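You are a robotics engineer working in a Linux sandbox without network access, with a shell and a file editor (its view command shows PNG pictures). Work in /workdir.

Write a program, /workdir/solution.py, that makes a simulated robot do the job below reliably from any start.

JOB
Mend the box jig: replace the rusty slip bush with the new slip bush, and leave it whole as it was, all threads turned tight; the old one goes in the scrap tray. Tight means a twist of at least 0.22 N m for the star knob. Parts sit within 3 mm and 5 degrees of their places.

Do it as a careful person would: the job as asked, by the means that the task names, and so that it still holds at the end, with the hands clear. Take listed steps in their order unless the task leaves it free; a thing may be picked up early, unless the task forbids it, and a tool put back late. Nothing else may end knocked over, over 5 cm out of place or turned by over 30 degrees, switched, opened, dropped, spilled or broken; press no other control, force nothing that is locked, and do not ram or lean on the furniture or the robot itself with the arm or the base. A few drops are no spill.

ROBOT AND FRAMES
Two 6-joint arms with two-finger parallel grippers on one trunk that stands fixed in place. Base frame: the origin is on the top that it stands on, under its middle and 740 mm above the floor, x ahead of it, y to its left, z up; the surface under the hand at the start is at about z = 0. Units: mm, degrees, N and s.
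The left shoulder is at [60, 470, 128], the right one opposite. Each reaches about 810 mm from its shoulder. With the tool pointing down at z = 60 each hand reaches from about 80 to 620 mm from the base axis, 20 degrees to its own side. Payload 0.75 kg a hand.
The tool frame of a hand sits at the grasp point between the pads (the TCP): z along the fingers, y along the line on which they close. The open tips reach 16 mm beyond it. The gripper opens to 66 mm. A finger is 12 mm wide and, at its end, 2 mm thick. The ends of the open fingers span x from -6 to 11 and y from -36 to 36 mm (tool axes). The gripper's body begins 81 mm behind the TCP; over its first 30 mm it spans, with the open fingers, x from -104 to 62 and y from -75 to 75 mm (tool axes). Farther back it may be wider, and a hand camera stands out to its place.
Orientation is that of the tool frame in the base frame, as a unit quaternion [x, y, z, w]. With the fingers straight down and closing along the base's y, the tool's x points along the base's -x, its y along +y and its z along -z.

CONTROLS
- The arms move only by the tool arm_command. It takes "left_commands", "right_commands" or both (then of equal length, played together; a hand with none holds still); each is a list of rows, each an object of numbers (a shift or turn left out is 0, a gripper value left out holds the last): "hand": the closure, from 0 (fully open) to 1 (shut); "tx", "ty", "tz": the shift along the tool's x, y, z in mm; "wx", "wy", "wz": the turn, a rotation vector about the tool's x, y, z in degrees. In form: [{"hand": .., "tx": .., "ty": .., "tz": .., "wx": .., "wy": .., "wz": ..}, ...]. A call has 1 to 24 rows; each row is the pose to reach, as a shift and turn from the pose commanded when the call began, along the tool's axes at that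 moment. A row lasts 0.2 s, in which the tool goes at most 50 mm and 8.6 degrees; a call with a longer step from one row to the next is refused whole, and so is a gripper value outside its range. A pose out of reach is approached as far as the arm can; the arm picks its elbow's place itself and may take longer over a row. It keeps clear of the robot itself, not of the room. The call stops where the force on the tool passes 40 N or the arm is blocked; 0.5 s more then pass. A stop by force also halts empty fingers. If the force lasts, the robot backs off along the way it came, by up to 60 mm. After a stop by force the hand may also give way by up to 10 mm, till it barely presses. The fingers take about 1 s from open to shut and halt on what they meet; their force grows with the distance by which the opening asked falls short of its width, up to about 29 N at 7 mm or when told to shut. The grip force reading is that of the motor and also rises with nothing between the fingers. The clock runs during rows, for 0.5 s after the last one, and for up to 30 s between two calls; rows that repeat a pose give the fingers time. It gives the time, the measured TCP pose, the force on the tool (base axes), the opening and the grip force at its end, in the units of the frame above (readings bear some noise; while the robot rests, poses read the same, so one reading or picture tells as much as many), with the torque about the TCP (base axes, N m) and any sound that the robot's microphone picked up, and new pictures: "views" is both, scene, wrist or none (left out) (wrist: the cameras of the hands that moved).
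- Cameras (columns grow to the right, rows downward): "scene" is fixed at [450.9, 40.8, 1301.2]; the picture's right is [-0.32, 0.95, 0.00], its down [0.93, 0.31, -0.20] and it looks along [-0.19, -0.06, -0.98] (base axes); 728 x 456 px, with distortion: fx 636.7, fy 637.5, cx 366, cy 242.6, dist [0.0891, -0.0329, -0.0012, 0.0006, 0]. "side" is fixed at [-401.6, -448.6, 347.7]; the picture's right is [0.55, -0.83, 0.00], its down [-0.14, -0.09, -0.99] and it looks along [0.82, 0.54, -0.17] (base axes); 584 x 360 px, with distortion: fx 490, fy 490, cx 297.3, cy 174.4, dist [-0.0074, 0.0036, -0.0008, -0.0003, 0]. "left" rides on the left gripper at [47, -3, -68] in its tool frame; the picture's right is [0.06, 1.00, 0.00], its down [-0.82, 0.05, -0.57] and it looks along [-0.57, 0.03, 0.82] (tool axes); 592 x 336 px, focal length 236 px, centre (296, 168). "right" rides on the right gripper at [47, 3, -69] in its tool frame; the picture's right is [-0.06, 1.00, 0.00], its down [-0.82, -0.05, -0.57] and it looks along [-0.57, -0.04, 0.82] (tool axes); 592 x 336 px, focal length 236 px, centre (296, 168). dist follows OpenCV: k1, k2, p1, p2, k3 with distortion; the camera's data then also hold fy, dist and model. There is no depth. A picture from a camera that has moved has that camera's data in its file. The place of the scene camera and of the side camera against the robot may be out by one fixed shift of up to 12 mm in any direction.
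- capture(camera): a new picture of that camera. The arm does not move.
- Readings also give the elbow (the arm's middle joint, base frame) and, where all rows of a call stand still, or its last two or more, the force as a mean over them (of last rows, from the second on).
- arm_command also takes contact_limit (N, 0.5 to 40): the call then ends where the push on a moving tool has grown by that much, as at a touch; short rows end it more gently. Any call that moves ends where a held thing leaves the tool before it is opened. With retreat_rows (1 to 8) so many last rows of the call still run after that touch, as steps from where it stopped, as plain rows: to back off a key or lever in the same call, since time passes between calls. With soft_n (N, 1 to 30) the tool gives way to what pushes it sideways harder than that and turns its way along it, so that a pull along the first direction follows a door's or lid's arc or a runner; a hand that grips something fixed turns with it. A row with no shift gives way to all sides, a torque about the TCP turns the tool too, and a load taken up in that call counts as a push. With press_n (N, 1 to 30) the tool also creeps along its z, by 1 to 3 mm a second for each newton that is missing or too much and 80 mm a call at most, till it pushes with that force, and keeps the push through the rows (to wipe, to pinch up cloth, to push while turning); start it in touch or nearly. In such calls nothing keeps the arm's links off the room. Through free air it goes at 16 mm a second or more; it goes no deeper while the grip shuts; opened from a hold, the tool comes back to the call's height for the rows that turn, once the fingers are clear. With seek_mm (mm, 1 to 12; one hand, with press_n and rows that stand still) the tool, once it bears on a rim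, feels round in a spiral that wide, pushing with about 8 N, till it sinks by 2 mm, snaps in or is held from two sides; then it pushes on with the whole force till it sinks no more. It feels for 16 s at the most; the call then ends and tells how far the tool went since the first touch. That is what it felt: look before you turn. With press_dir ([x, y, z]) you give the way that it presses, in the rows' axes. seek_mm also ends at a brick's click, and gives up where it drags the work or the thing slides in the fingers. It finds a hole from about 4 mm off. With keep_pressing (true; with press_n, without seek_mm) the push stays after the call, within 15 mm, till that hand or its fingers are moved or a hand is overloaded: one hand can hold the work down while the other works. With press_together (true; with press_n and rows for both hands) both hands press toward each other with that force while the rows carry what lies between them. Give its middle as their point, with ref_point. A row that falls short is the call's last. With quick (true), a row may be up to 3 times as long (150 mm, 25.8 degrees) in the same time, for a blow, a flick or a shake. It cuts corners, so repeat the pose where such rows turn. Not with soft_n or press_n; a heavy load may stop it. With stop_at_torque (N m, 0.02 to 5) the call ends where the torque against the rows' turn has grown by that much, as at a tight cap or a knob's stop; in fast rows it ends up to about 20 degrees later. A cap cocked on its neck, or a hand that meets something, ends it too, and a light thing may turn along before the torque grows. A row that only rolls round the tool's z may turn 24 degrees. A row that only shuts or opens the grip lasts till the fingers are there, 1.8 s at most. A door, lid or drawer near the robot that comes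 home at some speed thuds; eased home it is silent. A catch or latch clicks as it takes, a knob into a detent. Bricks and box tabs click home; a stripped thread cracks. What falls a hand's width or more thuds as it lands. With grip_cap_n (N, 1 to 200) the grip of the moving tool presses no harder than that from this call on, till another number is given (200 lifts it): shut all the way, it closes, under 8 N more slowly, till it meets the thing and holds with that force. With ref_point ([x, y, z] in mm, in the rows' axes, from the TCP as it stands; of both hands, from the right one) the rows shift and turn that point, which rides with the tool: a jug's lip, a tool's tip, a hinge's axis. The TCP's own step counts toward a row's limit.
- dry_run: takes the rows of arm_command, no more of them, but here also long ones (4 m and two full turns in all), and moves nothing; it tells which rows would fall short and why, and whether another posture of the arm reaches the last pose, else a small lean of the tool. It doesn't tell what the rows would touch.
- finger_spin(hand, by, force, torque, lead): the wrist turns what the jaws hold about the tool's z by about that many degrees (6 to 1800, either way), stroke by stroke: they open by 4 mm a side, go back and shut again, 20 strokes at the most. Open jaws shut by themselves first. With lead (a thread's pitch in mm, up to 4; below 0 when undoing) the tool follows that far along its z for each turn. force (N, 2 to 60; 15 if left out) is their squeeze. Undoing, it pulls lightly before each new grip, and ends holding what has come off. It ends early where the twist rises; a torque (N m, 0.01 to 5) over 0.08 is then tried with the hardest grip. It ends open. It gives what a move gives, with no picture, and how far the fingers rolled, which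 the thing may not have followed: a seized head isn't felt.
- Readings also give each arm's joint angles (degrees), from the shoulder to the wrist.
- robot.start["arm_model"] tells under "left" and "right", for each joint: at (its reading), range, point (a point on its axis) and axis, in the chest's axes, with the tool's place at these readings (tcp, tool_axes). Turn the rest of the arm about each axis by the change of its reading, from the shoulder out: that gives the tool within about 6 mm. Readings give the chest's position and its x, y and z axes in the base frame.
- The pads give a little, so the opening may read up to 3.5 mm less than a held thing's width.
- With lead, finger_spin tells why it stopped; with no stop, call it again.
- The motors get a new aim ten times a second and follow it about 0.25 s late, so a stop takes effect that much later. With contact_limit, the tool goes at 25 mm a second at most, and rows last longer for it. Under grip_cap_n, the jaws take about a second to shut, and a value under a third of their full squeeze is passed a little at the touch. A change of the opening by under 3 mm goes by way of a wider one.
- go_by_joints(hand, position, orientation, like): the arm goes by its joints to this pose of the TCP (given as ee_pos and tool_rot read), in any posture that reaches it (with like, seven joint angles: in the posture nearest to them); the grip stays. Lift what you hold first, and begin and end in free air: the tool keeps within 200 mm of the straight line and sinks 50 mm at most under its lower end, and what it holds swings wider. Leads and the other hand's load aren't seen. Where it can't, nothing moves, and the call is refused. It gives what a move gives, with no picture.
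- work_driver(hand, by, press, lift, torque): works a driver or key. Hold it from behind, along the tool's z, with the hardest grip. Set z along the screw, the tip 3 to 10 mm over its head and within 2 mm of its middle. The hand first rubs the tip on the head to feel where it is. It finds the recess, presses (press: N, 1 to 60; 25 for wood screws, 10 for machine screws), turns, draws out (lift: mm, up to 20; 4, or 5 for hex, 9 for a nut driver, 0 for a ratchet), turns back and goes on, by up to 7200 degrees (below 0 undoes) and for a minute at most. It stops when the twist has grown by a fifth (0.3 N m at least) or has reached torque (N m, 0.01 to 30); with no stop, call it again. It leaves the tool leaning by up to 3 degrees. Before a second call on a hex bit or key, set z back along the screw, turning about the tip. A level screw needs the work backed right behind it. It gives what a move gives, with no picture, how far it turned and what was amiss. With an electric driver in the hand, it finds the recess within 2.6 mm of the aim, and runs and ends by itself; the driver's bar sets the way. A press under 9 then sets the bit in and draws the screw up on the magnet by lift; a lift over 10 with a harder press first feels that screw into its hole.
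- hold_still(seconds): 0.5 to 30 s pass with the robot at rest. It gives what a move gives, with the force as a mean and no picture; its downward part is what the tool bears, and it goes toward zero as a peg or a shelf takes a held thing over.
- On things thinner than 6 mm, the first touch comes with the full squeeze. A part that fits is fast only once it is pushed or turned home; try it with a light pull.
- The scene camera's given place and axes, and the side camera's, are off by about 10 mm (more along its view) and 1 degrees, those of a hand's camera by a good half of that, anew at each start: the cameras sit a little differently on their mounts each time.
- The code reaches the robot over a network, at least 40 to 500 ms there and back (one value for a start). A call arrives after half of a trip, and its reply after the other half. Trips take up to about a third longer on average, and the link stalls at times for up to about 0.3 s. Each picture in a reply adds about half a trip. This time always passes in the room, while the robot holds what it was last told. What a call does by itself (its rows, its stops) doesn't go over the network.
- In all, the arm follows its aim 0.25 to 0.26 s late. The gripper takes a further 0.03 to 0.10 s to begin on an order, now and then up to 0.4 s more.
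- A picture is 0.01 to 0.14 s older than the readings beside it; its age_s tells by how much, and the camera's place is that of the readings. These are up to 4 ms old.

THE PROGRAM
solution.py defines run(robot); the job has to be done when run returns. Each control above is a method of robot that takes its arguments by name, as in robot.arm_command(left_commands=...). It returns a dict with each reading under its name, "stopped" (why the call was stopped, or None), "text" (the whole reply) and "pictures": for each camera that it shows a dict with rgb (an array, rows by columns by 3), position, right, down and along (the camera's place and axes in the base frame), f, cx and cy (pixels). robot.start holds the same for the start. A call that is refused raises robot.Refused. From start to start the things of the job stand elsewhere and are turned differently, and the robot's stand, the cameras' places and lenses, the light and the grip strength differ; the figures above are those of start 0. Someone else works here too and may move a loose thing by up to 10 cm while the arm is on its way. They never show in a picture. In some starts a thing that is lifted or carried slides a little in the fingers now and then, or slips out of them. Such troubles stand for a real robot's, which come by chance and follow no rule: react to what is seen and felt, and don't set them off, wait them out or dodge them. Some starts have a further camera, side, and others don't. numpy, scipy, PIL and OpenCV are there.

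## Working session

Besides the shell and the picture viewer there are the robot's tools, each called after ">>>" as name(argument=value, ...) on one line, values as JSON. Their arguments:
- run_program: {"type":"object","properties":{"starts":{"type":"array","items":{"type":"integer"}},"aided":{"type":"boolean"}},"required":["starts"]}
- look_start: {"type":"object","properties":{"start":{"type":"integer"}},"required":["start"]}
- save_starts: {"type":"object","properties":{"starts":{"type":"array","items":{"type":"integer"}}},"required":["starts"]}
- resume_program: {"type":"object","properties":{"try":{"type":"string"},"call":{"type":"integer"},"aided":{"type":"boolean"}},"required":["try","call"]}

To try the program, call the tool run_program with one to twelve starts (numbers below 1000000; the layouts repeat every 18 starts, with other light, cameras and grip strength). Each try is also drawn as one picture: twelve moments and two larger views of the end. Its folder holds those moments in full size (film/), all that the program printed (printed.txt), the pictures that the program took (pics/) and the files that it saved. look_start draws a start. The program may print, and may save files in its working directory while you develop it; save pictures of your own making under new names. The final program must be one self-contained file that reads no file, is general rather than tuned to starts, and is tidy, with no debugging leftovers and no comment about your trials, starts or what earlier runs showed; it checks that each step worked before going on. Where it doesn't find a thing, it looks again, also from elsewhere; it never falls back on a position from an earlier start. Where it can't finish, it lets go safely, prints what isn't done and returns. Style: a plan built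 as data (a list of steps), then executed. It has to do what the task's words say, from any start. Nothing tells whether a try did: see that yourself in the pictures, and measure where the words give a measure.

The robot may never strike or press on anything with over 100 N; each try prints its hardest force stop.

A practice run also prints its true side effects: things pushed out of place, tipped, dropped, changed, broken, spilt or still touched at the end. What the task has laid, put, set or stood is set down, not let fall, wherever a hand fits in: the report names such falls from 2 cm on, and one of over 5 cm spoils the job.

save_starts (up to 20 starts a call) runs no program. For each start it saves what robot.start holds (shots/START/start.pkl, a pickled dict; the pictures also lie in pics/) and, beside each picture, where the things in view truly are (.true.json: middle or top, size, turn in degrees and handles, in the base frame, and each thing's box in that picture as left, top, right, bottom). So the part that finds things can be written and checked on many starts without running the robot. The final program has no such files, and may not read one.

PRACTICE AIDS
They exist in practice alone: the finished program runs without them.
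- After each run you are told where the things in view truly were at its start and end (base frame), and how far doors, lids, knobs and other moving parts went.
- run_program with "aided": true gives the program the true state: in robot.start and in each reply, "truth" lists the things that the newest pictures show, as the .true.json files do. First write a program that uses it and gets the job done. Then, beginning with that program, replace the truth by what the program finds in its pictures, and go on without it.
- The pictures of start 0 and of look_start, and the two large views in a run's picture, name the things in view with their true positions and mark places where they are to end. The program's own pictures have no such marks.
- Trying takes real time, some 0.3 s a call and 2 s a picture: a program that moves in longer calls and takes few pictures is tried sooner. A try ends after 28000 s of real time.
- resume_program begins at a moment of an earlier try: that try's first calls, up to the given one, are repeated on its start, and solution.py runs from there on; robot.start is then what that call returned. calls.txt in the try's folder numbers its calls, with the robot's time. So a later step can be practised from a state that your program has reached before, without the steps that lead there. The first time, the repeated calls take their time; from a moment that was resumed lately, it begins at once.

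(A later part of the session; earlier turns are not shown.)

```bash
cd /workdir && ls dev && wc -l dev/p*.py && cat dev/build.sh && cat dev/p4_things.py
```

```text
__pycache__
base0.py
brief.sh
build.sh
c1.py
c2.py
c3.py
c4.py
c5.py
e1.py
e2.py
e3.py
e4.py
e5.py
e6.py
fing0.py
fing1.py
hooks.py
kin.py
lay.py
m1.py
m2.py
mos.py
p1_geom.py
p2_vision.py
p3_arm.py
p4_things.py
p5_job.py
showlog.py
t1.py
t2.py
util.py
w1.py
x1.py
zoom.py
   98 dev/p1_geom.py
  280 dev/p2_vision.py
  293 dev/p3_arm.py
  239 dev/p4_things.py
  613 dev/p5_job.py
 1523 total
#!/bin/bash
cd /workdir; cat dev/p1_geom.py dev/p2_vision.py dev/p3_arm.py dev/p4_things.py dev/p5_job.py > solution.py
if [ "$1" != final ]; then printf '\n\nimport sys; sys.path.insert(0,"/workdir/dev"); import hooks, importlib; importlib.reload(hooks); hooks.install(globals())\n' >> solution.py; fi
if [ -n "$2" ]; then cat dev/$2 >> solution.py; fi
python -m py_compile solution.py && echo built


# ---------------------------------------------------------------- things

BUSH_ROW = (-72.0, -32.0, 32.0, 72.0)       # along the jig, from its stud
PINS = (-104.4, 104.4)
PITCH, THREAD_LENGTH = 1.25, 7.5
UPRIGHT = np.eye(4)

Sighting = namedtuple("Sighting", "merit place")
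by_merit = attrgetter("merit")


@dataclass(eq=False)
class Thing:
    """Something to be found; its frame has z up, and lies under its middle."""
    name: str
    shape: list
    colour: tuple
    half_size: tuple        # of its patch of colour, seen from above
    level: float            # the height of that patch
    rests: tuple            # the poses in which it lies still, each with the turn after which it looks alike


@dataclass(eq=False)
class Part(Thing):
    """A thing to be handled."""
    width: float            # between the pads
    waist: float            # the height at which the pads take it
    pad_offset: float       # of its axis along the tool's x
    across: float           # the tool's turn about that axis
    period: float           # the turn about its axis after which it grips and fits alike
    seat_level: float
    entry: float            # how far above its seat it meets the hole or the stud


def bush(name, colour):
    shape = [Prism(circle(8), 0, 18, colour, [(4,)]), Prism(circle(12), 18, 34.9, colour),
             Prism(circle(10.75), 34.9, 36, colour, [(5.25,)])]
    rests = ((UPRIGHT, 0), (shift(-22, 0, 12) @ turn(Y, 90), 360), (shift(z=36) @ turn(Y, 180), 0))
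    return Part(name, shape, colour, (12, 12), 26, rests, 23, 27.5, 3, 0, 1, 44, 18)


def star(corners=60):
    angles = np.arange(corners) * 2 * np.pi / corners
    return circle(1, corners=corners) * (16.75 + 2.75 * np.cos(5 * angles))[:, None]


def bar_shape(foot):
    holes = [(6.35, 0, y) for y in BUSH_ROW] + [(3.1, 0, y) for y in PINS] + [(4.7, 0, 0)]
    return [Prism(rectangle(11, 113.8), foot, foot + 10, BLACK, holes)]


def jig_shape(empty=None, barred=True):
    """The jig with its bushes, but for one empty hole, and with or without its bar."""
    shape = [Prism(rectangle(60, 130), 0, 10, RED),
             Prism(rectangle(30, 117.6), 43.2, 62, GREY, [] if empty is None else [(8.15, 0, empty)])]
    shape += [Prism(rectangle(30, 15, 0, y), 10, 43, RED, traced=False) for y in (-100, 100)]
    shape += [Prism(circle(11.7, 0, y), 62, 80, METAL, [(5.2, 0, y)], traced=not barred)
              for y in BUSH_ROW if y != empty]
    shape += [Prism(circle(radius, 0, y, 12), 90 if barred else 62, top, METAL, traced=False)
              for radius, y, top in ((3, PINS[0], 95), (4, 0, 100), (3, PINS[1], 95))]
    return shape + bar_shape(80) if barred else shape


OLD, NEW = bush("rusty slip bush", RUST), bush("new slip bush", METAL)
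BAR = Part("keeper bar", bar_shape(0), BLACK, (11, 114), 8, ((UPRIGHT, 180),), 22, 10, 3, 90, 180, 80, 20)
KNOB = Part("star knob", [Prism(circle(10), 0, 8, BLUE, [(4.5,)]), Prism(star(), 8, 24, BLUE, [(4.5,)])],
            BLUE, (16, 16), 18,
            ((UPRIGHT, 72), (shift(z=24) @ turn(Y, 180), 72),
             *((shift(-15, 0, 17.1) @ turn(Y, 90) @ turn(Z, spin), 360) for spin in (18, -18))),
            33.5, 16, 0, 0, 36, 90, 10)
TRAY = Thing("scrap tray", [Prism(rectangle(53, 73), 0, 35, YELLOW, hollow=True)],
             YELLOW, (53, 73), 18, ((UPRIGHT, 180),))
JIG = Thing("jig", jig_shape() + [Prism(circle(19.5), 90, 114, BLUE, traced=False)],
            RED, (60, 130), 10, ((UPRIGHT, 180),))


def posture(place):
    """0 for a part that stands upright, 1 for one that lies, 2 for one on its head."""
    return int(round(angle_between(place[:3, 2], Z) / 90))


def spun_like(part, place, other):
    """Of the poses in which a part looks the same at this place, the one that is turned most like the other."""
    spin = yaw_of(inverse(place) @ other)
    return place @ turn(Z, spin - wrapped(spin, part.period))


def grips(part, place):
    """Poses of the tool on a part, each with its lean: a part that is not upright is taken aslant, to turn it up."""
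    leans = ((0, 12, 24, 36) if part.period == 1 else (0,), (45, 35, 55), (135, 125, 145))[posture(place)]
    for lean in leans:
        for way in (1, -1) if lean else (1,):
            grip = shift(z=part.waist) @ turn(Y, way * lean) @ pointing_down((0, 0, 0), part.across)
            tip_height = carry(place, (0, 0, part.waist))[2] - 12
            yield grip @ shift(-part.pad_offset, 0, -8 + min(0, tip_height) * (lean > 40)), abs(lean - leans[0])


def patches(shown, crowded, half_size, count):
    """The places and turns at which an oblong best covers shown cells, with no crowded ones around it."""
    reach = span(norm(np.array(half_size)) + 16, CELL)
    offsets = grid(reach, reach)
    yaws = np.arange(-90, 90, 5.0) if half_size[0] != half_size[1] else np.zeros(1)

    def share(cells, stamp):
        weights = (stamp / stamp.sum()).reshape(len(reach), -1)
        return cv2.filter2D(cells.astype(np.float32), -1, weights, borderType=cv2.BORDER_CONSTANT).ravel()

    scores = []
    for yaw in yaws:
        beyond = (np.abs(offsets @ turn(Z, yaw)[:2, :2]) - half_size).max(1)
        scores.append(share(shown, beyond <= 0) * (1 - share(crowded, (beyond > 5) & (beyond <= 16))) ** 2)
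    best, turns = np.max(scores, 0), yaws[np.argmax(scores, 0)]
    for _ in range(count):
        cell = best.argmax()
        if best[cell] < max(0.08, 0.25 * np.max(scores)):
            return
        yield shift(*CELLS[cell]) @ turn(Z, turns[cell])
        best[norm(CELLS - CELLS[cell]) < 2.5 * half_size[0]] = 0


def likeness(view, thing, fit):
    """From 0 to 1, how well a fit explains the edges and the colours that a picture shows."""
    if fit.count < 12:
        return 0.0
    cover, clear = view.cover(thing.shape, fit.pose), view.hidden == 0
    inside = (cv2.erode(cover, np.ones((5, 5), np.uint8)) > 0) & clear
    width = 2 * int(5 * view.focal[0] / max(fit.pose[2, 3], 50)) + 1
    around = (cv2.dilate(cover, np.ones((width, width), np.uint8)) > cover) & clear
    if inside.sum() < 20 or around.sum() < 20:
        return 0.0
    own = view.colours[thing.colour]
    filled = min(1.0, own[inside].mean() / 0.3) * np.sqrt(1 - view.colours[WOOD][inside].mean())
    return fit.support * filled * (1 - 0.5 * own[around].mean()) * (0.5 + 0.5 * view.ground[around].mean())


def fit_resting(view, thing, spot, rest, slide, sweep, doubt, tries):
    """Fit a thing that rests near a spot, sliding and turning it on the level."""
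    pivot = inverse(view.camera) @ spot
    blur = max(1.2, 1.2 * view.focal[0] / norm(pivot[:3, 3]))
    steps = grid(span(slide, 3), span(slide, 3), [0], [0], [0], span(sweep, min(8, 300 / thing.half_size[1] / 1.5)))
    return view.locate(thing.shape, pivot @ rest, doubt, steps, pivot, blur=blur, tries=tries)


def search(view, thing, allowed, last=None, doubt=(8, 8, 2, 0.5, 0.5, 15)):
    """Sightings of a thing that rests on the allowed cells of the bench, the likeliest first."""
    groups, oblong, own = [], thing.half_size[0] != thing.half_size[1], view.colours[thing.colour]
    if last is not None:
        spot = shift(*last[:3, 3])
        groups.append([fit_resting(view, thing, spot, inverse(spot) @ last, 6, 0, doubt, 2)])
    shown, crowded = view.plan(own, thing.level) & allowed, view.plan(own | ~view.ground, thing.level)
    for spot in patches(shown, crowded, thing.half_size, 3 if oblong else 7):
        groups.append([])
        for rest, period in thing.rests:
            yaws = np.arange(0, period, 45) if period == 360 else [0]
            sweep = 6 if oblong else period / len(yaws) / 2
            groups[-1] += [fit_resting(view, thing, spot @ turn(Z, yaw), rest, max(12, 0.35 * thing.half_size[0]),
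                                       sweep, doubt, 3 if len(yaws) == 1 else 1) for yaw in yaws]
    found = [max((Sighting(likeness(view, thing, fit), view.camera @ fit.pose) for fit in fits), key=by_merit)
             for fits in groups]
    return sorted(found, key=by_merit, reverse=True)


# ---------------------------------------------------------------- room to move

def surface(shape, frame):
    return carry(frame, np.concatenate([prism.surface for prism in shape]))


def outside_box(points, low, high):
    return np.maximum(np.subtract(low, points), points - high).max(1)


def room_for_hand(tool, obstacles, closed, opened):
    """The gaps that are left around the fingers, over their travel, and around the rest of the hand."""
    points = carry(inverse(tool), obstacles[norm(obstacles - carry(tool, (0, 0, -90))) < 210])
    x, y, back = points[:, 0], np.abs(points[:, 1]), 16 - points[:, 2]
    fingers = np.max([-back, back - 97, closed / 2 - y, y - opened / 2 - 2 - 0.42 * back,
                      x - 9 - 0.19 * back, -1 - 0.38 * back - x], 0)
    body = np.minimum(outside_box(points, (-104, -75, -210), (62, 75, -81)),
                      outside_box(points, (30, -20, -81), (62, 20, -52)))
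    lowest = carry(tool, np.r_[grid((-104, 62), (-75, 75), [-81]), grid([62], (-20, 20), [-52])])[:, 2].min()
    return fingers.min(initial=99), body.min(initial=lowest)


def room_on_way(tool, obstacles, opening, load):
    """The least gap around the hand, and around the points of its load, which are in the tool's frame."""
    room = min(room_for_hand(tool, obstacles, 0, opening))
    if load is None:
        return min(room, tool[2, 3] - 16)
    near = carry(inverse(tool), obstacles[norm(obstacles - tool[:3, 3]) < 160])
    return min(room, outside_box(near, load.min(0), load.max(0)).min(initial=carry(tool, load)[:, 2].min()))


def cell_of(points):
    index = np.round((points[:, :2] - CELLS[0]) / CELL).astype(int)
    return np.ravel_multi_index(index.T, PLAN_SIZE, mode="clip")


def near_to(points, distance):
    """The cells of the bench that lie within a distance of some points, as seen from above."""
    unmarked = np.ones(len(CELLS), bool)
    unmarked[cell_of(points)] = False
    return ndimage.distance_transform_edt(unmarked.reshape(PLAN_SIZE)) * CELL <= distance


class Bench:
    """Where the bench is bare, and how high the things stand that are no part of the job."""

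    def __init__(self, shoulders):
        self.camera_rise = 0.0      # by how much the fixed camera is higher than it says
        self.bare = np.zeros(PLAN_SIZE, bool)
        self.tall = np.zeros(PLAN_SIZE, bool)
        self.standing = np.zeros((0, 3))
        robot = [Prism(circle(46), 0, 50, BLACK), Prism(circle(26), 50, 600, BLACK)]
        for x, y, _ in shoulders:
            robot += [Prism(circle(115, x - 45, y), 0, 20, BLACK), Prism(circle(65, x - 20, y), 20, 160, BLACK)]
        self.robot = surface(robot, UPRIGHT)
        self.under_robot = near_to(self.robot, 8)

    def learn(self, view, known):
        """Map the bench from a picture, but for the pixels of known things."""
        pieces, _ = ndimage.label(ndimage.binary_opening(view.plan(view.colours[WOOD], 0), np.ones((4, 4))))
        self.bare |= (pieces > 0) & (np.bincount(pieces.ravel())[pieces] > (90 / CELL) ** 2)
        lit = view.plan(~view.colours[BLACK] & (known == 0), 0) & ~self.bare & ~self.under_robot
        wide = ndimage.binary_opening(ndimage.binary_closing(lit, np.ones((9, 9))) & ~self.bare, np.ones((14, 14)))
        clutter = ndimage.binary_dilation(wide, iterations=2) & ~self.bare

        # The small things are low; the wide ones may rise as steeply as the leaflet does from its foot.
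        pieces, _ = ndimage.label(clutter)
        self.tall = clutter & (np.bincount(pieces.ravel())[pieces] > (140 / CELL) ** 2)
        heights = np.where(self.tall, np.minimum(2.1 * CELL * ndimage.distance_transform_edt(~self.bare), 270), 22)
        clutter[::2], clutter[:, ::2] = False, False
        self.standing = np.c_[CELLS[clutter.ravel()], heights[clutter]]

    def may_hold(self):
        """The cells in which a loose thing may be."""
        return ~self.tall & ~self.under_robot & (CELLS[:, 0] > -70).reshape(PLAN_SIZE)
```

```bash
cd /workdir && cat dev/p5_job.py
```

```text
# ---------------------------------------------------------------- the job

Hold = namedtuple("Hold", "arm part grip")      # grip: the tool's pose in the part's frame
Option = namedtuple("Option", "merit place")
Choice = namedtuple("Choice", "merit arm grip place")
NO_OPTION = Option(-np.inf, None)
COMFORT = 20.0                                  # the merit of a pose with all the room that is wanted
STROKE = 288.0                                  # a whole number of the knob's ten gripping faces
SNUG, TIGHT = 0.1, 0.32                         # twists on the knob in N m, beyond its free running


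def lifted(frame, height):
    return shift(z=height) @ frame


class Job:
    """What is known of the bench, and the skills that the plan's steps are made of."""

    def __init__(self, robot):
        self.link = Link(robot)
        self.arms = [Arm(self.link, side) for side in ("right", "left")]
        self.arm = self.arms[0]         # the one at work
        self.bench = Bench([arm.shoulder for arm in self.arms])
        self.jig = None
        self.hole = None                # where along the jig the rusty bush was found
        self.places = {}                # where each thing was last seen or put
        self.seated = {OLD, BAR, KNOB}
        self.hold = None
        self.lost_at = None             # where a thing was last missed
        self.free_running = []          # the torques read while the knob ran freely

    # The jig and what is around it

    def seat_of(self, part):
        return self.jig @ shift(0, self.hole if part in (OLD, NEW) else 0, part.seat_level)

    def jig_as_it_is(self, but=None):
        seated = self.seated - {but}
        return jig_shape(None if seated & {OLD, NEW} else self.hole, BAR in seated)

    def obstacles(self, but=None):
        in_hand = self.hold.part if self.hold else None
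        things = [surface(thing.shape, place) for thing, place in self.places.items() if thing not in (but, in_hand)]
        jig = [] if self.jig is None else [surface(self.jig_as_it_is(but), self.jig)]
        return np.concatenate([self.bench.robot, self.bench.standing] + jig + things)

    def spots(self, part, towards):
        """Free places on the bench for a part, the nearest to a point first."""
        free = self.bench.bare & ~near_to(self.obstacles(but=part), 12) & (CELLS[:, 0] > 0).reshape(PLAN_SIZE)
        depth = (ndimage.distance_transform_edt(free) * CELL).ravel()
        length = part.half_size[1] - part.half_size[0]
        cells = np.flatnonzero(depth > part.half_size[0] + (14 if length else 26))
        found = []
        for cell in cells[np.argsort(norm(CELLS[cells] - towards[:2]))][::4]:
            if len(found) < 16 and all(norm(CELLS[cell] - spot[:2, 3]) > 45 for spot in found):
                for yaw in (0, 20, -20, 45, -45, 70, -70, 90) if length else (0,):
                    spot = shift(*CELLS[cell]) @ turn(Z, yaw)
                    if depth[cell_of(carry(spot, span(length, 6)[:, None] * Y))].min() > part.half_size[0] + 8:
                        found.append(spot)
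                        break
        return found

    # Seeing

    def look(self):
        """A picture from the hand at work, whose errors are learnt anew where the jig is in it."""
        arm = self.arm
        view = arm.look()
        hidden = view.hidden.copy()
        if self.hold:
            hidden |= view.cover(self.hold.part.shape, inverse(self.hold.grip @ arm.mount))
        if KNOB in self.seated:
            hidden |= view.cover([Prism(circle(20), 90, 122, BLUE)], inverse(view.camera) @ self.jig)
        searches = [((2.5, 2.5, 2.5, 0.5, 0.5, 0.5), None),
                    ((4, 4, 4, 1, 1, 1), grid(span(9, 3), span(9, 3), span(4, 4), [0], [0], [0]))]
        if not arm.calibrated:
            searches = [((15, 15, 15, 3, 3, 3), grid(span(56, 4), span(56, 4), span(12, 12), [0], [0], span(6, 3)))]
        for doubt, steps in searches:
            fit = view.locate(self.jig_as_it_is(), inverse(view.camera) @ self.jig, doubt, steps,
                              inverse(arm.mount) if arm.calibrated else None, hidden, blur=2.5)
            if fit.support > 0.66 and fit.count > (110 if arm.calibrated else 250):
                view.camera = self.jig @ inverse(fit.pose)
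                arm.learn_pose(view.camera @ inverse(arm.mount))
                arm.calibrated = True
                break
        return view

    def overview(self):
        """A picture from the fixed camera, with both arms out of its way."""
        for arm in self.arms:
            self.park(arm)
        view = View(self.link.call("capture", camera="scene")["pictures"]["scene"])
        view.camera = lifted(view.camera, self.bench.camera_rise)
        return view

    def pick_out(self, view, thing, near=True):
        """Seek a loose thing in a picture and note its place; tells whether it was there."""
        allowed = self.bench.may_hold()
        if thing.colour in (METAL, BLACK):
            allowed &= ~view.plan(view.cover(self.jig_as_it_is()[1:], inverse(view.camera) @ self.jig), thing.level)
        merit, place = search(view, thing, allowed, self.places.get(thing) if near else None)
        if merit > 0.4:
            self.places[thing] = place
        return merit > 0.4

    def sight(self, thing):
        """Look for a thing from where the hand is; tells whether it was seen."""
        view = self.look()
        if thing not in self.seated:
            return self.pick_out(view, thing)
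        spot = shift(*self.places[thing][:3, 3])
        fit = fit_resting(view, thing, spot, inverse(spot) @ self.places[thing], 3, 36 * (thing is KNOB),
                          (2, 2, 4, 1, 1, 15 if thing is KNOB else 1), 3)
        if fit.support > 0.5:
            self.places[thing] = view.camera @ fit.pose
        return fit.support > 0.5

    def miss(self, thing, point):
        self.places.pop(thing, None)
        self.seated.discard(thing)
        self.lost_at = point * (1, 1, 0)

    def find(self, thing):
        """Seek a thing that has gone: where it was missed, from above, then all over the bench."""
        around = self.jig[:3, 3] if self.lost_at is None else self.lost_at
        points = sorted(grid((100, 220, 340), np.arange(-540, 400, 180), [0]), key=lambda p: norm(p - around))
        for point in [around, None] + points:
            if point is None:
                if self.pick_out(self.overview(), thing):
                    return
                continue
            self.use(self.arm if point is around else min(self.arms, key=lambda arm: norm(arm.shoulder - point)))
            stance = self.vantage(point, 200)
            if stance is not None:
                self.arm.set_fingers(FULL_OPENING)
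                self.travel(stance)
                if self.sight(thing):
                    return
        raise Trouble(f"the {thing.name} is nowhere to be seen")

    def check_load(self):
        if self.hold and self.arm.opening < 0.6 * self.hold.part.width:
            part, self.hold = self.hold.part, None
            self.miss(part, self.arm.tool[:3, 3])
            raise Trouble(f"the {part.name} has slipped out of the fingers")

    def see_grip(self):
        """See how the part sits in the hand."""
        self.check_load()
        arm, part, grip = self.hold
        view, pivot = self.look(), inverse(arm.mount) @ shift(part.pad_offset, 0, 8)
        view.hidden = cv2.erode(view.hidden, np.ones((17, 17), np.uint8))
        doubt = (2.5, 0.4, 2.5, 0.7, 4, 8 if part is KNOB else 0.7)
        fit = view.locate(part.shape, inverse(grip @ arm.mount), doubt, None, pivot)
        if fit.support < 0.68:
            steps = grid(span(14, 2), [0], span(10, 2), [0], span(28, 4), [0])
            other = view.locate(part.shape, inverse(grip @ arm.mount), doubt, steps, pivot)
            fit = other if other.support > fit.support + 0.1 else fit
        if fit.support > 0.45:
            self.hold = Hold(arm, part, inverse(arm.mount @ fit.pose))

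    # Moving

    def option(self, arm, part, grip, places, obstacles, rise, roll=0.0):
        """The best of some places, and of the turns about the part's axis, for a hand with this grip."""
        best = NO_OPTION
        for number, place in enumerate(places):
            step = 18 if posture(place) == 1 and part is KNOB else max(part.period, 15)
            for spin in np.arange(0, 360, step):
                tool = place @ turn(Z, spin) @ grip
                if abs(tool[2, 1]) > 0.14 or tool[2, 2] > -0.45:
                    continue
                fingers, body = room_for_hand(tool, obstacles, part.width, part.width + 16)
                stretch = norm(arm.to_wrist(lifted(tool, rise)))
                merit = min(fingers, 8) + 0.5 * min(body, 24) - 0.15 * max(0, stretch - 555) - 0.3 * number
                if min(fingers, body) < 0.5 or stretch > 595 or merit <= best.merit:
                    continue
                joints = arm.posture_for(tool)
                if joints is not None and arm.posture_for(lifted(tool, rise)) is not None:
                    merit -= 0.004 * abs(joints[5] - roll) + 0.1 * max(0, abs(joints[5] - roll) - 125, 35 - joints[4])
                    best = max(best, Option(merit, place @ turn(Z, spin)), key=lambda option: option.merit)
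            if best.merit > COMFORT - 1 - 0.3 * number:
                break
        return best

    def vantage(self, point, height):
        """A pose above a point, or drawn back towards the shoulder, from which the hand's camera sees it."""
        obstacles, towards = self.obstacles(), unit((self.arm.shoulder - point) * (1, 1, 0))
        outward = np.degrees(np.arctan2(-towards[1], -towards[0]))
        for back in (0, 50, 100, 150, 200):
            for yaw in (0, outward, 90, -90, 180) if back < 60 else (outward,):
                tool = pointing_down(point + height * Z + back * towards, yaw)
                if self.arm.posture_for(tool) is not None and min(room_for_hand(tool, obstacles, 0, 66)) > 25:
                    return tool
        return None

    def travel(self, goal, arm=None):
        """Go up, across and down to a pose, no higher than leaves room for the hand and its load."""
        arm, obstacles = arm or self.arm, self.obstacles()
        start, routes = arm.tool, []
        load = surface(self.hold.part.shape, inverse(self.hold.grip)) if self.hold and self.hold.arm is arm else None
        for extra, detour in grid((0, 20, 45, 75, 110, 150, 200), (0, 70, -70)):
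            level = max(start[2, 3], goal[2, 3]) + extra
            stops = [arm.within_reach(lifted(end, level - end[2, 3])) for end in (start, goal)]
            if detour:
                middle = (stops[0][:3, 3] + stops[1][:3, 3]) / 2 + detour * X
                stops.insert(1, arm.within_reach(pose(middle, stops[1][:3, :3])))
            try:
                path = arm.path_through(stops, 20)
            except Trouble:
                continue
            across = [arm.true_pose(joints) for joints in path[len(arm.line_to(stops[0], path[0], 20)):]]
            routes.append((min(room_on_way(tool, obstacles, arm.opening, load) for tool in across), stops))
            if routes[-1][0] > 15:
                break
        room, stops = max(routes, key=lambda route: route[0], default=(-1, None))
        if room < 0:
            raise Trouble(f"there is no clear way for the {arm.side} hand")
        self.go(*stops, goal, arm=arm)

    def go(self, *goals, arm=None, **options):
        went = (arm or self.arm).move(*goals, **options)
        self.check_load()
        if not went:
            raise Trouble("a move was stopped: " + str(self.link.last["stopped"]))

    def settle(self, goal, within, pace=12.0):
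        went = self.arm.settle(goal, within, pace)
        self.check_load()
        if not went:
            raise Trouble(f"the {self.arm.side} hand has met something on its way")

    def park(self, arm):
        outward = np.sign(arm.shoulder[1])
        rest = pointing_down(arm.shoulder + (260, 30 * outward, 160), -10 * outward)
        if norm(gap(rest, arm.tool)[:3]) > 60:
            self.travel(rest, arm)

    def use(self, arm):
        """Put one arm to work: the other stands back, and this one learns its errors from the jig."""
        for other in self.arms:
            if other is not arm:
                self.park(other)
        self.arm = arm
        for offset in ((-20, 0, 230), (-60, 40, 260), (-40, -40, 210), (-100, 0, 240)):
            if arm.calibrated:
                return
            if arm.mount is None:
                arm.find_mount()
            stance = self.vantage(carry(self.jig, offset) * (1, 1, 0), offset[2])
            if stance is not None:
                self.travel(stance)
                if arm.mount is not None or arm.find_mount():
                    self.look()
        if not arm.calibrated:
            raise Trouble(f"the {arm.side} hand's camera does not make out the jig")

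    # Handling

    def choose(self, part, targets):
        """The arm and the grip with the most room, both at the part and at one of the targets."""
        obstacles, place, best = self.obstacles(but=part), self.places[part], Choice(-np.inf, None, None, None)
        rise = part.entry + 12
        for arm in sorted(self.arms, key=lambda arm: arm is not self.arm):
            for grip, lean in grips(part, place):
                cost = 0.12 * lean + 3 * (arm is not self.arm)
                if best.merit >= 2 * COMFORT - 1 - cost:
                    continue
                here = self.option(arm, part, grip, [place], obstacles, rise)
                if here.place is not None:
                    there = self.option(arm, part, grip, targets, obstacles, rise)
                    if here.merit + there.merit - cost > best.merit:
                        best = Choice(here.merit + there.merit - cost, arm, grip, here.place)
        return best if best.arm else None

    def pick(self, part, grip, place):
        """Close in on a part, looking again on the way; tells whether it was there to be taken."""
        arm, loose = self.arm, part not in self.seated
        arm.set_fingers(FULL_OPENING if loose else part.width + 16)
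        self.travel(arm.within_reach(lifted(place @ grip, 65 if loose else part.entry + 12)))
        for height, within in ((24, 2.0), (0, 1.0)) if loose else ((0, 1.0),):
            if not self.sight(part):
                self.miss(part, place[:3, 3])
                return False
            seen = spun_like(part, self.places[part], place)
            if norm(gap(seen, place)[:3]) > 14 or norm(gap(seen, place)[3:]) > 20:
                return False
            place = seen
            if arm.opening > part.width + 18:
                arm.set_fingers(part.width + 16)
            self.settle(lifted(place @ grip, height), within)
        arm.set_fingers(0)
        if abs(arm.opening - part.width) > 4:
            self.let_go()
            return False
        self.lift_out(part, inverse(place) @ arm.tool)
        return True

    def lift_out(self, part, grip):
        arm, start = self.arm, self.arm.tool
        self.hold = Hold(arm, part, grip)
        arm.move(lifted(start, part.entry + 14), pace=4, free=False, contact_limit=30)
        self.check_load()
        if part in self.seated and arm.tool[2, 3] < start[2, 3] + part.entry:
            self.go(start, pace=4, free=False)
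            self.let_go()
            raise Trouble(f"the {part.name} does not come off")
        self.seated.discard(part)
        self.see_grip()

    def let_go(self, rise=32):
        """Open the fingers and draw the hand up."""
        arm, width = self.arm, self.hold.part.width if self.hold else self.arm.opening
        self.hold = None
        arm.set_fingers(max(width, arm.opening) + 14)
        self.go(arm.within_reach(lifted(arm.tool, rise)), pace=10)

    def way_stations(self, part, targets):
        """Places on the bench that bring a part nearer to being put at the targets: by a turn, or for a new grip."""
        place = self.places[part]
        spots = self.spots(part, (place if posture(place) else targets[0])[:3, 3])
        if posture(place) < 2:
            return spots
        lying = next(rest for rest, _ in part.rests if posture(rest) == 1)
        return [spot @ turn(Z, yaw) @ lying for spot in spots[:4] for yaw in range(0, 360, 45)]

    def fetch(self, part, targets):
        """Get a part, the right way up, into a hand that can take it to one of the targets."""
        for _ in range(8):
            if part not in self.places:
                self.find(part)
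            stations = []
            choice = None if posture(self.places[part]) else self.choose(part, targets())
            if choice is None:
                stations = self.way_stations(part, targets())
                choice = self.choose(part, stations)
            if choice is None:
                raise Trouble(f"no hand can get at the {part.name}")
            self.use(choice.arm)
            if self.pick(part, choice.grip, choice.place):
                if not stations:
                    return
                self.set_down(stations)
        raise Trouble(f"the {part.name} could not be taken up")

    def carry_over(self, targets, height, roll=0.0):
        """Bring the part in the hand over the best of the targets, and tell which that is."""
        arm, part, grip = self.hold
        place = self.option(arm, part, grip, targets, self.obstacles(), part.entry + 12, roll).place
        if place is None:
            raise Trouble(f"the {part.name} sits too badly in the hand to be placed")
        self.travel(arm.within_reach(lifted(place @ grip, height)))
        self.see_grip()
        return place

    def set_down(self, targets):
        place, part = self.carry_over(targets, 35), self.hold.part
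        self.go(lifted(place @ self.hold.grip, 8), pace=10)
        for depth in range(3, 20, 4):
            self.go(lifted(place @ self.hold.grip, -depth), pace=2.5, free=False)
            if self.arm.bears_above(lifted(place @ self.hold.grip, -depth - 1)):
                break
        self.places[part] = place
        self.let_go(45)
        if not self.sight(part):
            self.miss(part, place[:3, 3])
            self.find(part)

    def put_in(self, part, floor=0.0, roll=0.0):
        """Lower the part in the hand into its hole or over its stud, down to some height above its seat."""
        seat = self.carry_over([self.seat_of(part)], part.entry + 16, roll)
        for _ in range(3):
            self.settle(lifted(seat @ self.hold.grip, part.entry + 6), 1.0, pace=4)
            if self.feed(seat, floor):
                self.places[part] = lifted(seat, floor)
                return
            self.go(lifted(self.arm.tool, part.entry + 16 - self.height_over(seat)), pace=4, free=False)
            self.see_grip()
        raise Trouble(f"the {part.name} does not go into its place")

    def feed(self, seat, floor):
        """Lower the part step by step, feeling round where it bears on a rim; tells whether it got down."""
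        arm, part, grip = self.hold
        line, seeks = seat @ grip, 0
        for _ in range(8):
            aim = max(min(self.height_over(seat) - 6, part.entry - 4), floor - 3)
            self.go(lifted(line, aim), pace=2, free=False)
            if aim < floor and self.height_over(seat) < floor + min(2.5, (part.entry - floor) / 2):
                return True
            if arm.bears_above(lifted(line, aim)):
                seeks += 1
                if seeks > 2:
                    break
                arm.seek(7)
                line = lifted(arm.tool, -self.height_over(seat))
        return False

    def height_over(self, seat):
        return (self.arm.tool @ inverse(self.hold.grip))[2, 3] - seat[2, 3]

    # The knob on its stud

    def grip_knob(self, roll):
        """Shut the fingers on two faces of the knob, with the wrist at about this roll; tells how high the knob is."""
        grip, _ = next(grips(KNOB, UPRIGHT))

        def stance():
            frames = [shift(*self.places[KNOB][:3, 3]) @ turn(Z, yaw_of(self.places[KNOB]) + spin) @ grip
                      for spin in range(0, 360, 36)]
            rolls = [self.arm.posture_for(frame) for frame in frames]
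            return frames[np.argmin([np.inf if joints is None else abs(joints[5] - roll) for joints in rolls])]

        self.arm.set_fingers(KNOB.width + 16)
        if norm(gap(stance(), self.arm.tool)[:3]) > 12:
            self.travel(self.arm.within_reach(lifted(stance(), 24)))
        else:
            self.go(stance())
        if not self.sight(KNOB):
            self.let_go()
            raise Trouble("the star knob is not to be seen on its stud")
        miss = gap(stance(), self.arm.tool)
        if norm(miss[:2]) > 1 or abs(miss[2]) > 2.5 or abs(miss[5]) > 2:
            self.settle(stance(), 1.2)
        self.arm.set_fingers(0)
        if abs(self.arm.opening - KNOB.width) > 4:
            raise Trouble("the fingers have missed the star knob")
        return self.places[KNOB][2, 3] - KNOB.seat_level

    def turn_knob(self, angle, **options):
        """Turn the gripped knob, clockwise down its thread; tells whether it went all the way."""
        before = self.arm.joints[5]
        went = self.arm.roll(angle, advance=PITCH * angle / 360, **options)
        turned = self.arm.joints[5] - before
        self.places[KNOB] = moved(self.places[KNOB], np.array([0, 0, -PITCH * turned / 360, 0, 0, -turned]))
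        return went

    def knob_comes_off(self):
        """Try the gripped knob with a light pull."""
        start = self.arm.tool
        self.go(lifted(start, 7), pace=2, free=False)
        if self.arm.tool[2, 3] > start[2, 3] + 3:
            return True
        self.go(lifted(start, -1), pace=2, free=False)
        return False

    def arm_for_knob(self):
        return min(self.arms, key=lambda arm: max(norm(arm.to_wrist(pointing_down(carry(self.jig, 140 * Z)))), 565)
                   + 5 * (arm is not self.arm))

    # The steps of the plan

    def survey(self):
        view = self.overview()
        merit, jig = search(view, JIG, np.ones(PLAN_SIZE, bool), doubt=(15, 15, 10, 1, 1, 5))
        if merit < 0.4:
            raise Trouble("the jig is not to be seen")
        self.bench.camera_rise -= jig[2, 3]
        view.camera = lifted(view.camera, -jig[2, 3])
        self.jig = shift(*jig[:2, 3]) @ turn(Z, yaw_of(jig))
        self.places.update({part: self.seat_of(part) for part in (BAR, KNOB)})
        self.bench.learn(view, view.cover(JIG.shape, inverse(view.camera) @ self.jig) | view.colours[YELLOW])
        for thing in (TRAY, NEW):
            self.pick_out(view, thing)

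    def undo_knob(self):
        self.use(self.arm_for_knob())
        for _ in range(14):
            if KNOB not in self.seated:
                return
            height = self.grip_knob(STROKE / 2)
            if not self.turn_knob(-STROKE):
                raise Trouble("the star knob does not turn")
            grip = inverse(self.places[KNOB]) @ self.arm.tool
            if height > THREAD_LENGTH - 1.7 and self.knob_comes_off():
                self.seated.discard(KNOB)
                self.lift_out(KNOB, grip)
        raise Trouble("the star knob does not come off its thread")

    def set_aside(self, part):
        def targets():
            return self.spots(part, self.jig[:3, 3] - 60 * X + 100 * unit(self.arm.shoulder - self.jig[:3, 3]))

        if not self.hold:
            self.fetch(part, targets)
        self.set_down(targets())

    def find_rusty(self):
        for height in (150, 190, 120):
            stance = self.vantage(self.jig[:3, 3] - 10 * X, height)
            if stance is None:
                continue
            self.arm.set_fingers(FULL_OPENING)
            self.travel(stance)
            view = self.look()
            tops = [view.project(carry(inverse(view.camera) @ self.jig, raised(circle(8.5, 0, y), 80))) for y in BUSH_ROW]
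            rust = [(view.read(view.colours[RUST], top) & view.contains(top)).mean() for top in tops]
            if max(rust) > 0.5:
                self.hole = BUSH_ROW[np.argmax(rust)]
                self.places[OLD] = self.seat_of(OLD)
                return
        raise Trouble("no bush looks rusty")

    def tray_places(self):
        if TRAY not in self.places:
            self.find(TRAY)
        tray = shift(*self.places[TRAY][:2, 3], 4) @ turn(Z, yaw_of(self.places[TRAY]))
        return [tray @ shift(x, y) for x, y in ((0, 0), (0, -30), (0, 30), (-15, -35), (-15, 35))]

    def scrapped(self):
        if OLD not in self.places or TRAY not in self.places:
            return False
        middle = carry(inverse(self.places[TRAY]) @ self.places[OLD], 18 * Z)
        return (np.abs(middle[:2]) < TRAY.half_size).all() and middle[2] < 30

    def scrap(self):
        if OLD not in self.places:
            self.find(OLD)
        if self.scrapped():
            return
        self.fetch(OLD, self.tray_places)
        place = self.carry_over(self.tray_places(), 90)
        if not self.sight(TRAY):
            self.miss(TRAY, place[:3, 3])
            raise Trouble("the scrap tray has gone")
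        self.set_down(self.tray_places())
        self.sight(TRAY)
        if not self.scrapped():
            raise Trouble("the rusty bush is not in the tray")

    def fit(self, part):
        self.fetch(part, lambda: [self.seat_of(part)])
        self.put_in(part)
        self.seated.add(part)
        self.let_go()
        if not self.sight(part) or norm(gap(self.places[part], self.seat_of(part))[:3]) > 3:
            self.miss(part, self.seat_of(part)[:3, 3])
            raise Trouble(f"the {part.name} is not to be seen in its place")

    def start_knob(self):
        self.fetch(KNOB, lambda: [self.seat_of(KNOB)])
        self.put_in(KNOB, THREAD_LENGTH, -STROKE / 2)
        self.turn_knob(STROKE / 2 - self.arm.joints[5], pace=12.5, stop_at_torque=0.15)
        if self.knob_comes_off():
            raise Trouble("the star knob has not caught its thread")
        self.seated.add(KNOB)
        self.hold = None

    def tighten(self):
        arm, twists_read = self.arm, [0.0]
        for _ in range(14):
            height = self.grip_knob(-STROKE / 2)
            while arm.joints[5] < STROKE / 2 - 6:
                if max(twists_read) < SNUG and self.turn_knob(STROKE / 2 - arm.joints[5], pace=12.5, stop_at_torque=0.12):
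                    if height > 2.5:
                        self.free_running.append(arm.torque)
                        break
                else:
                    self.turn_knob(4)
                twists_read.append(arm.torque - np.median(self.free_running or [0.1]))
                if min(twists_read[-2:]) > TIGHT:
                    self.let_go()
                    if not self.sight(KNOB) or self.places[KNOB][2, 3] > KNOB.seat_level + 2.5:
                        raise Trouble("the star knob is not down on the bar")
                    return
        raise Trouble("the star knob does not come tight")

    def finish(self):
        self.overview()

    def recover(self):
        if self.hold:
            self.check_load()
            self.go(self.arm.within_reach(lifted(self.arm.tool, 20)), pace=5, free=False)
            self.set_down(self.spots(self.hold.part, self.arm.tool[:3, 3]))
        elif self.arm.tool[2, 3] < 150:
            self.let_go()


Step = namedtuple("Step", "aim skill arguments")
PLAN = [
    Step("find the jig, the tray and the new bush", Job.survey, ()),
    Step("undo the star knob", Job.undo_knob, ()),
    Step("set the star knob aside", Job.set_aside, (KNOB,)),
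    Step("set the keeper bar aside", Job.set_aside, (BAR,)),
    Step("find the rusty bush", Job.find_rusty, ()),
    Step("put the rusty bush in the scrap tray", Job.scrap, ()),
    Step("fit the new bush", Job.fit, (NEW,)),
    Step("put the keeper bar back", Job.fit, (BAR,)),
    Step("start the star knob on its thread", Job.start_knob, ()),
    Step("turn the star knob tight", Job.tighten, ()),
    Step("take the hands clear", Job.finish, ()),
]


def run(robot):
    job = Job(robot)
    for number, step in enumerate(PLAN):
        for _ in range(4):
            try:
                step.skill(job, *step.arguments)
                break
            except Trouble as trouble:
                print(f"Trying to {step.aim}: {trouble}.")
                try:
                    job.recover()
                except Trouble as more:
                    print(f"Recovering: {more}.")
        else:
            print("Not done: " + "; ".join(step.aim for step in PLAN[number:]) + ".")
            return
    print("The jig is mended.")
```

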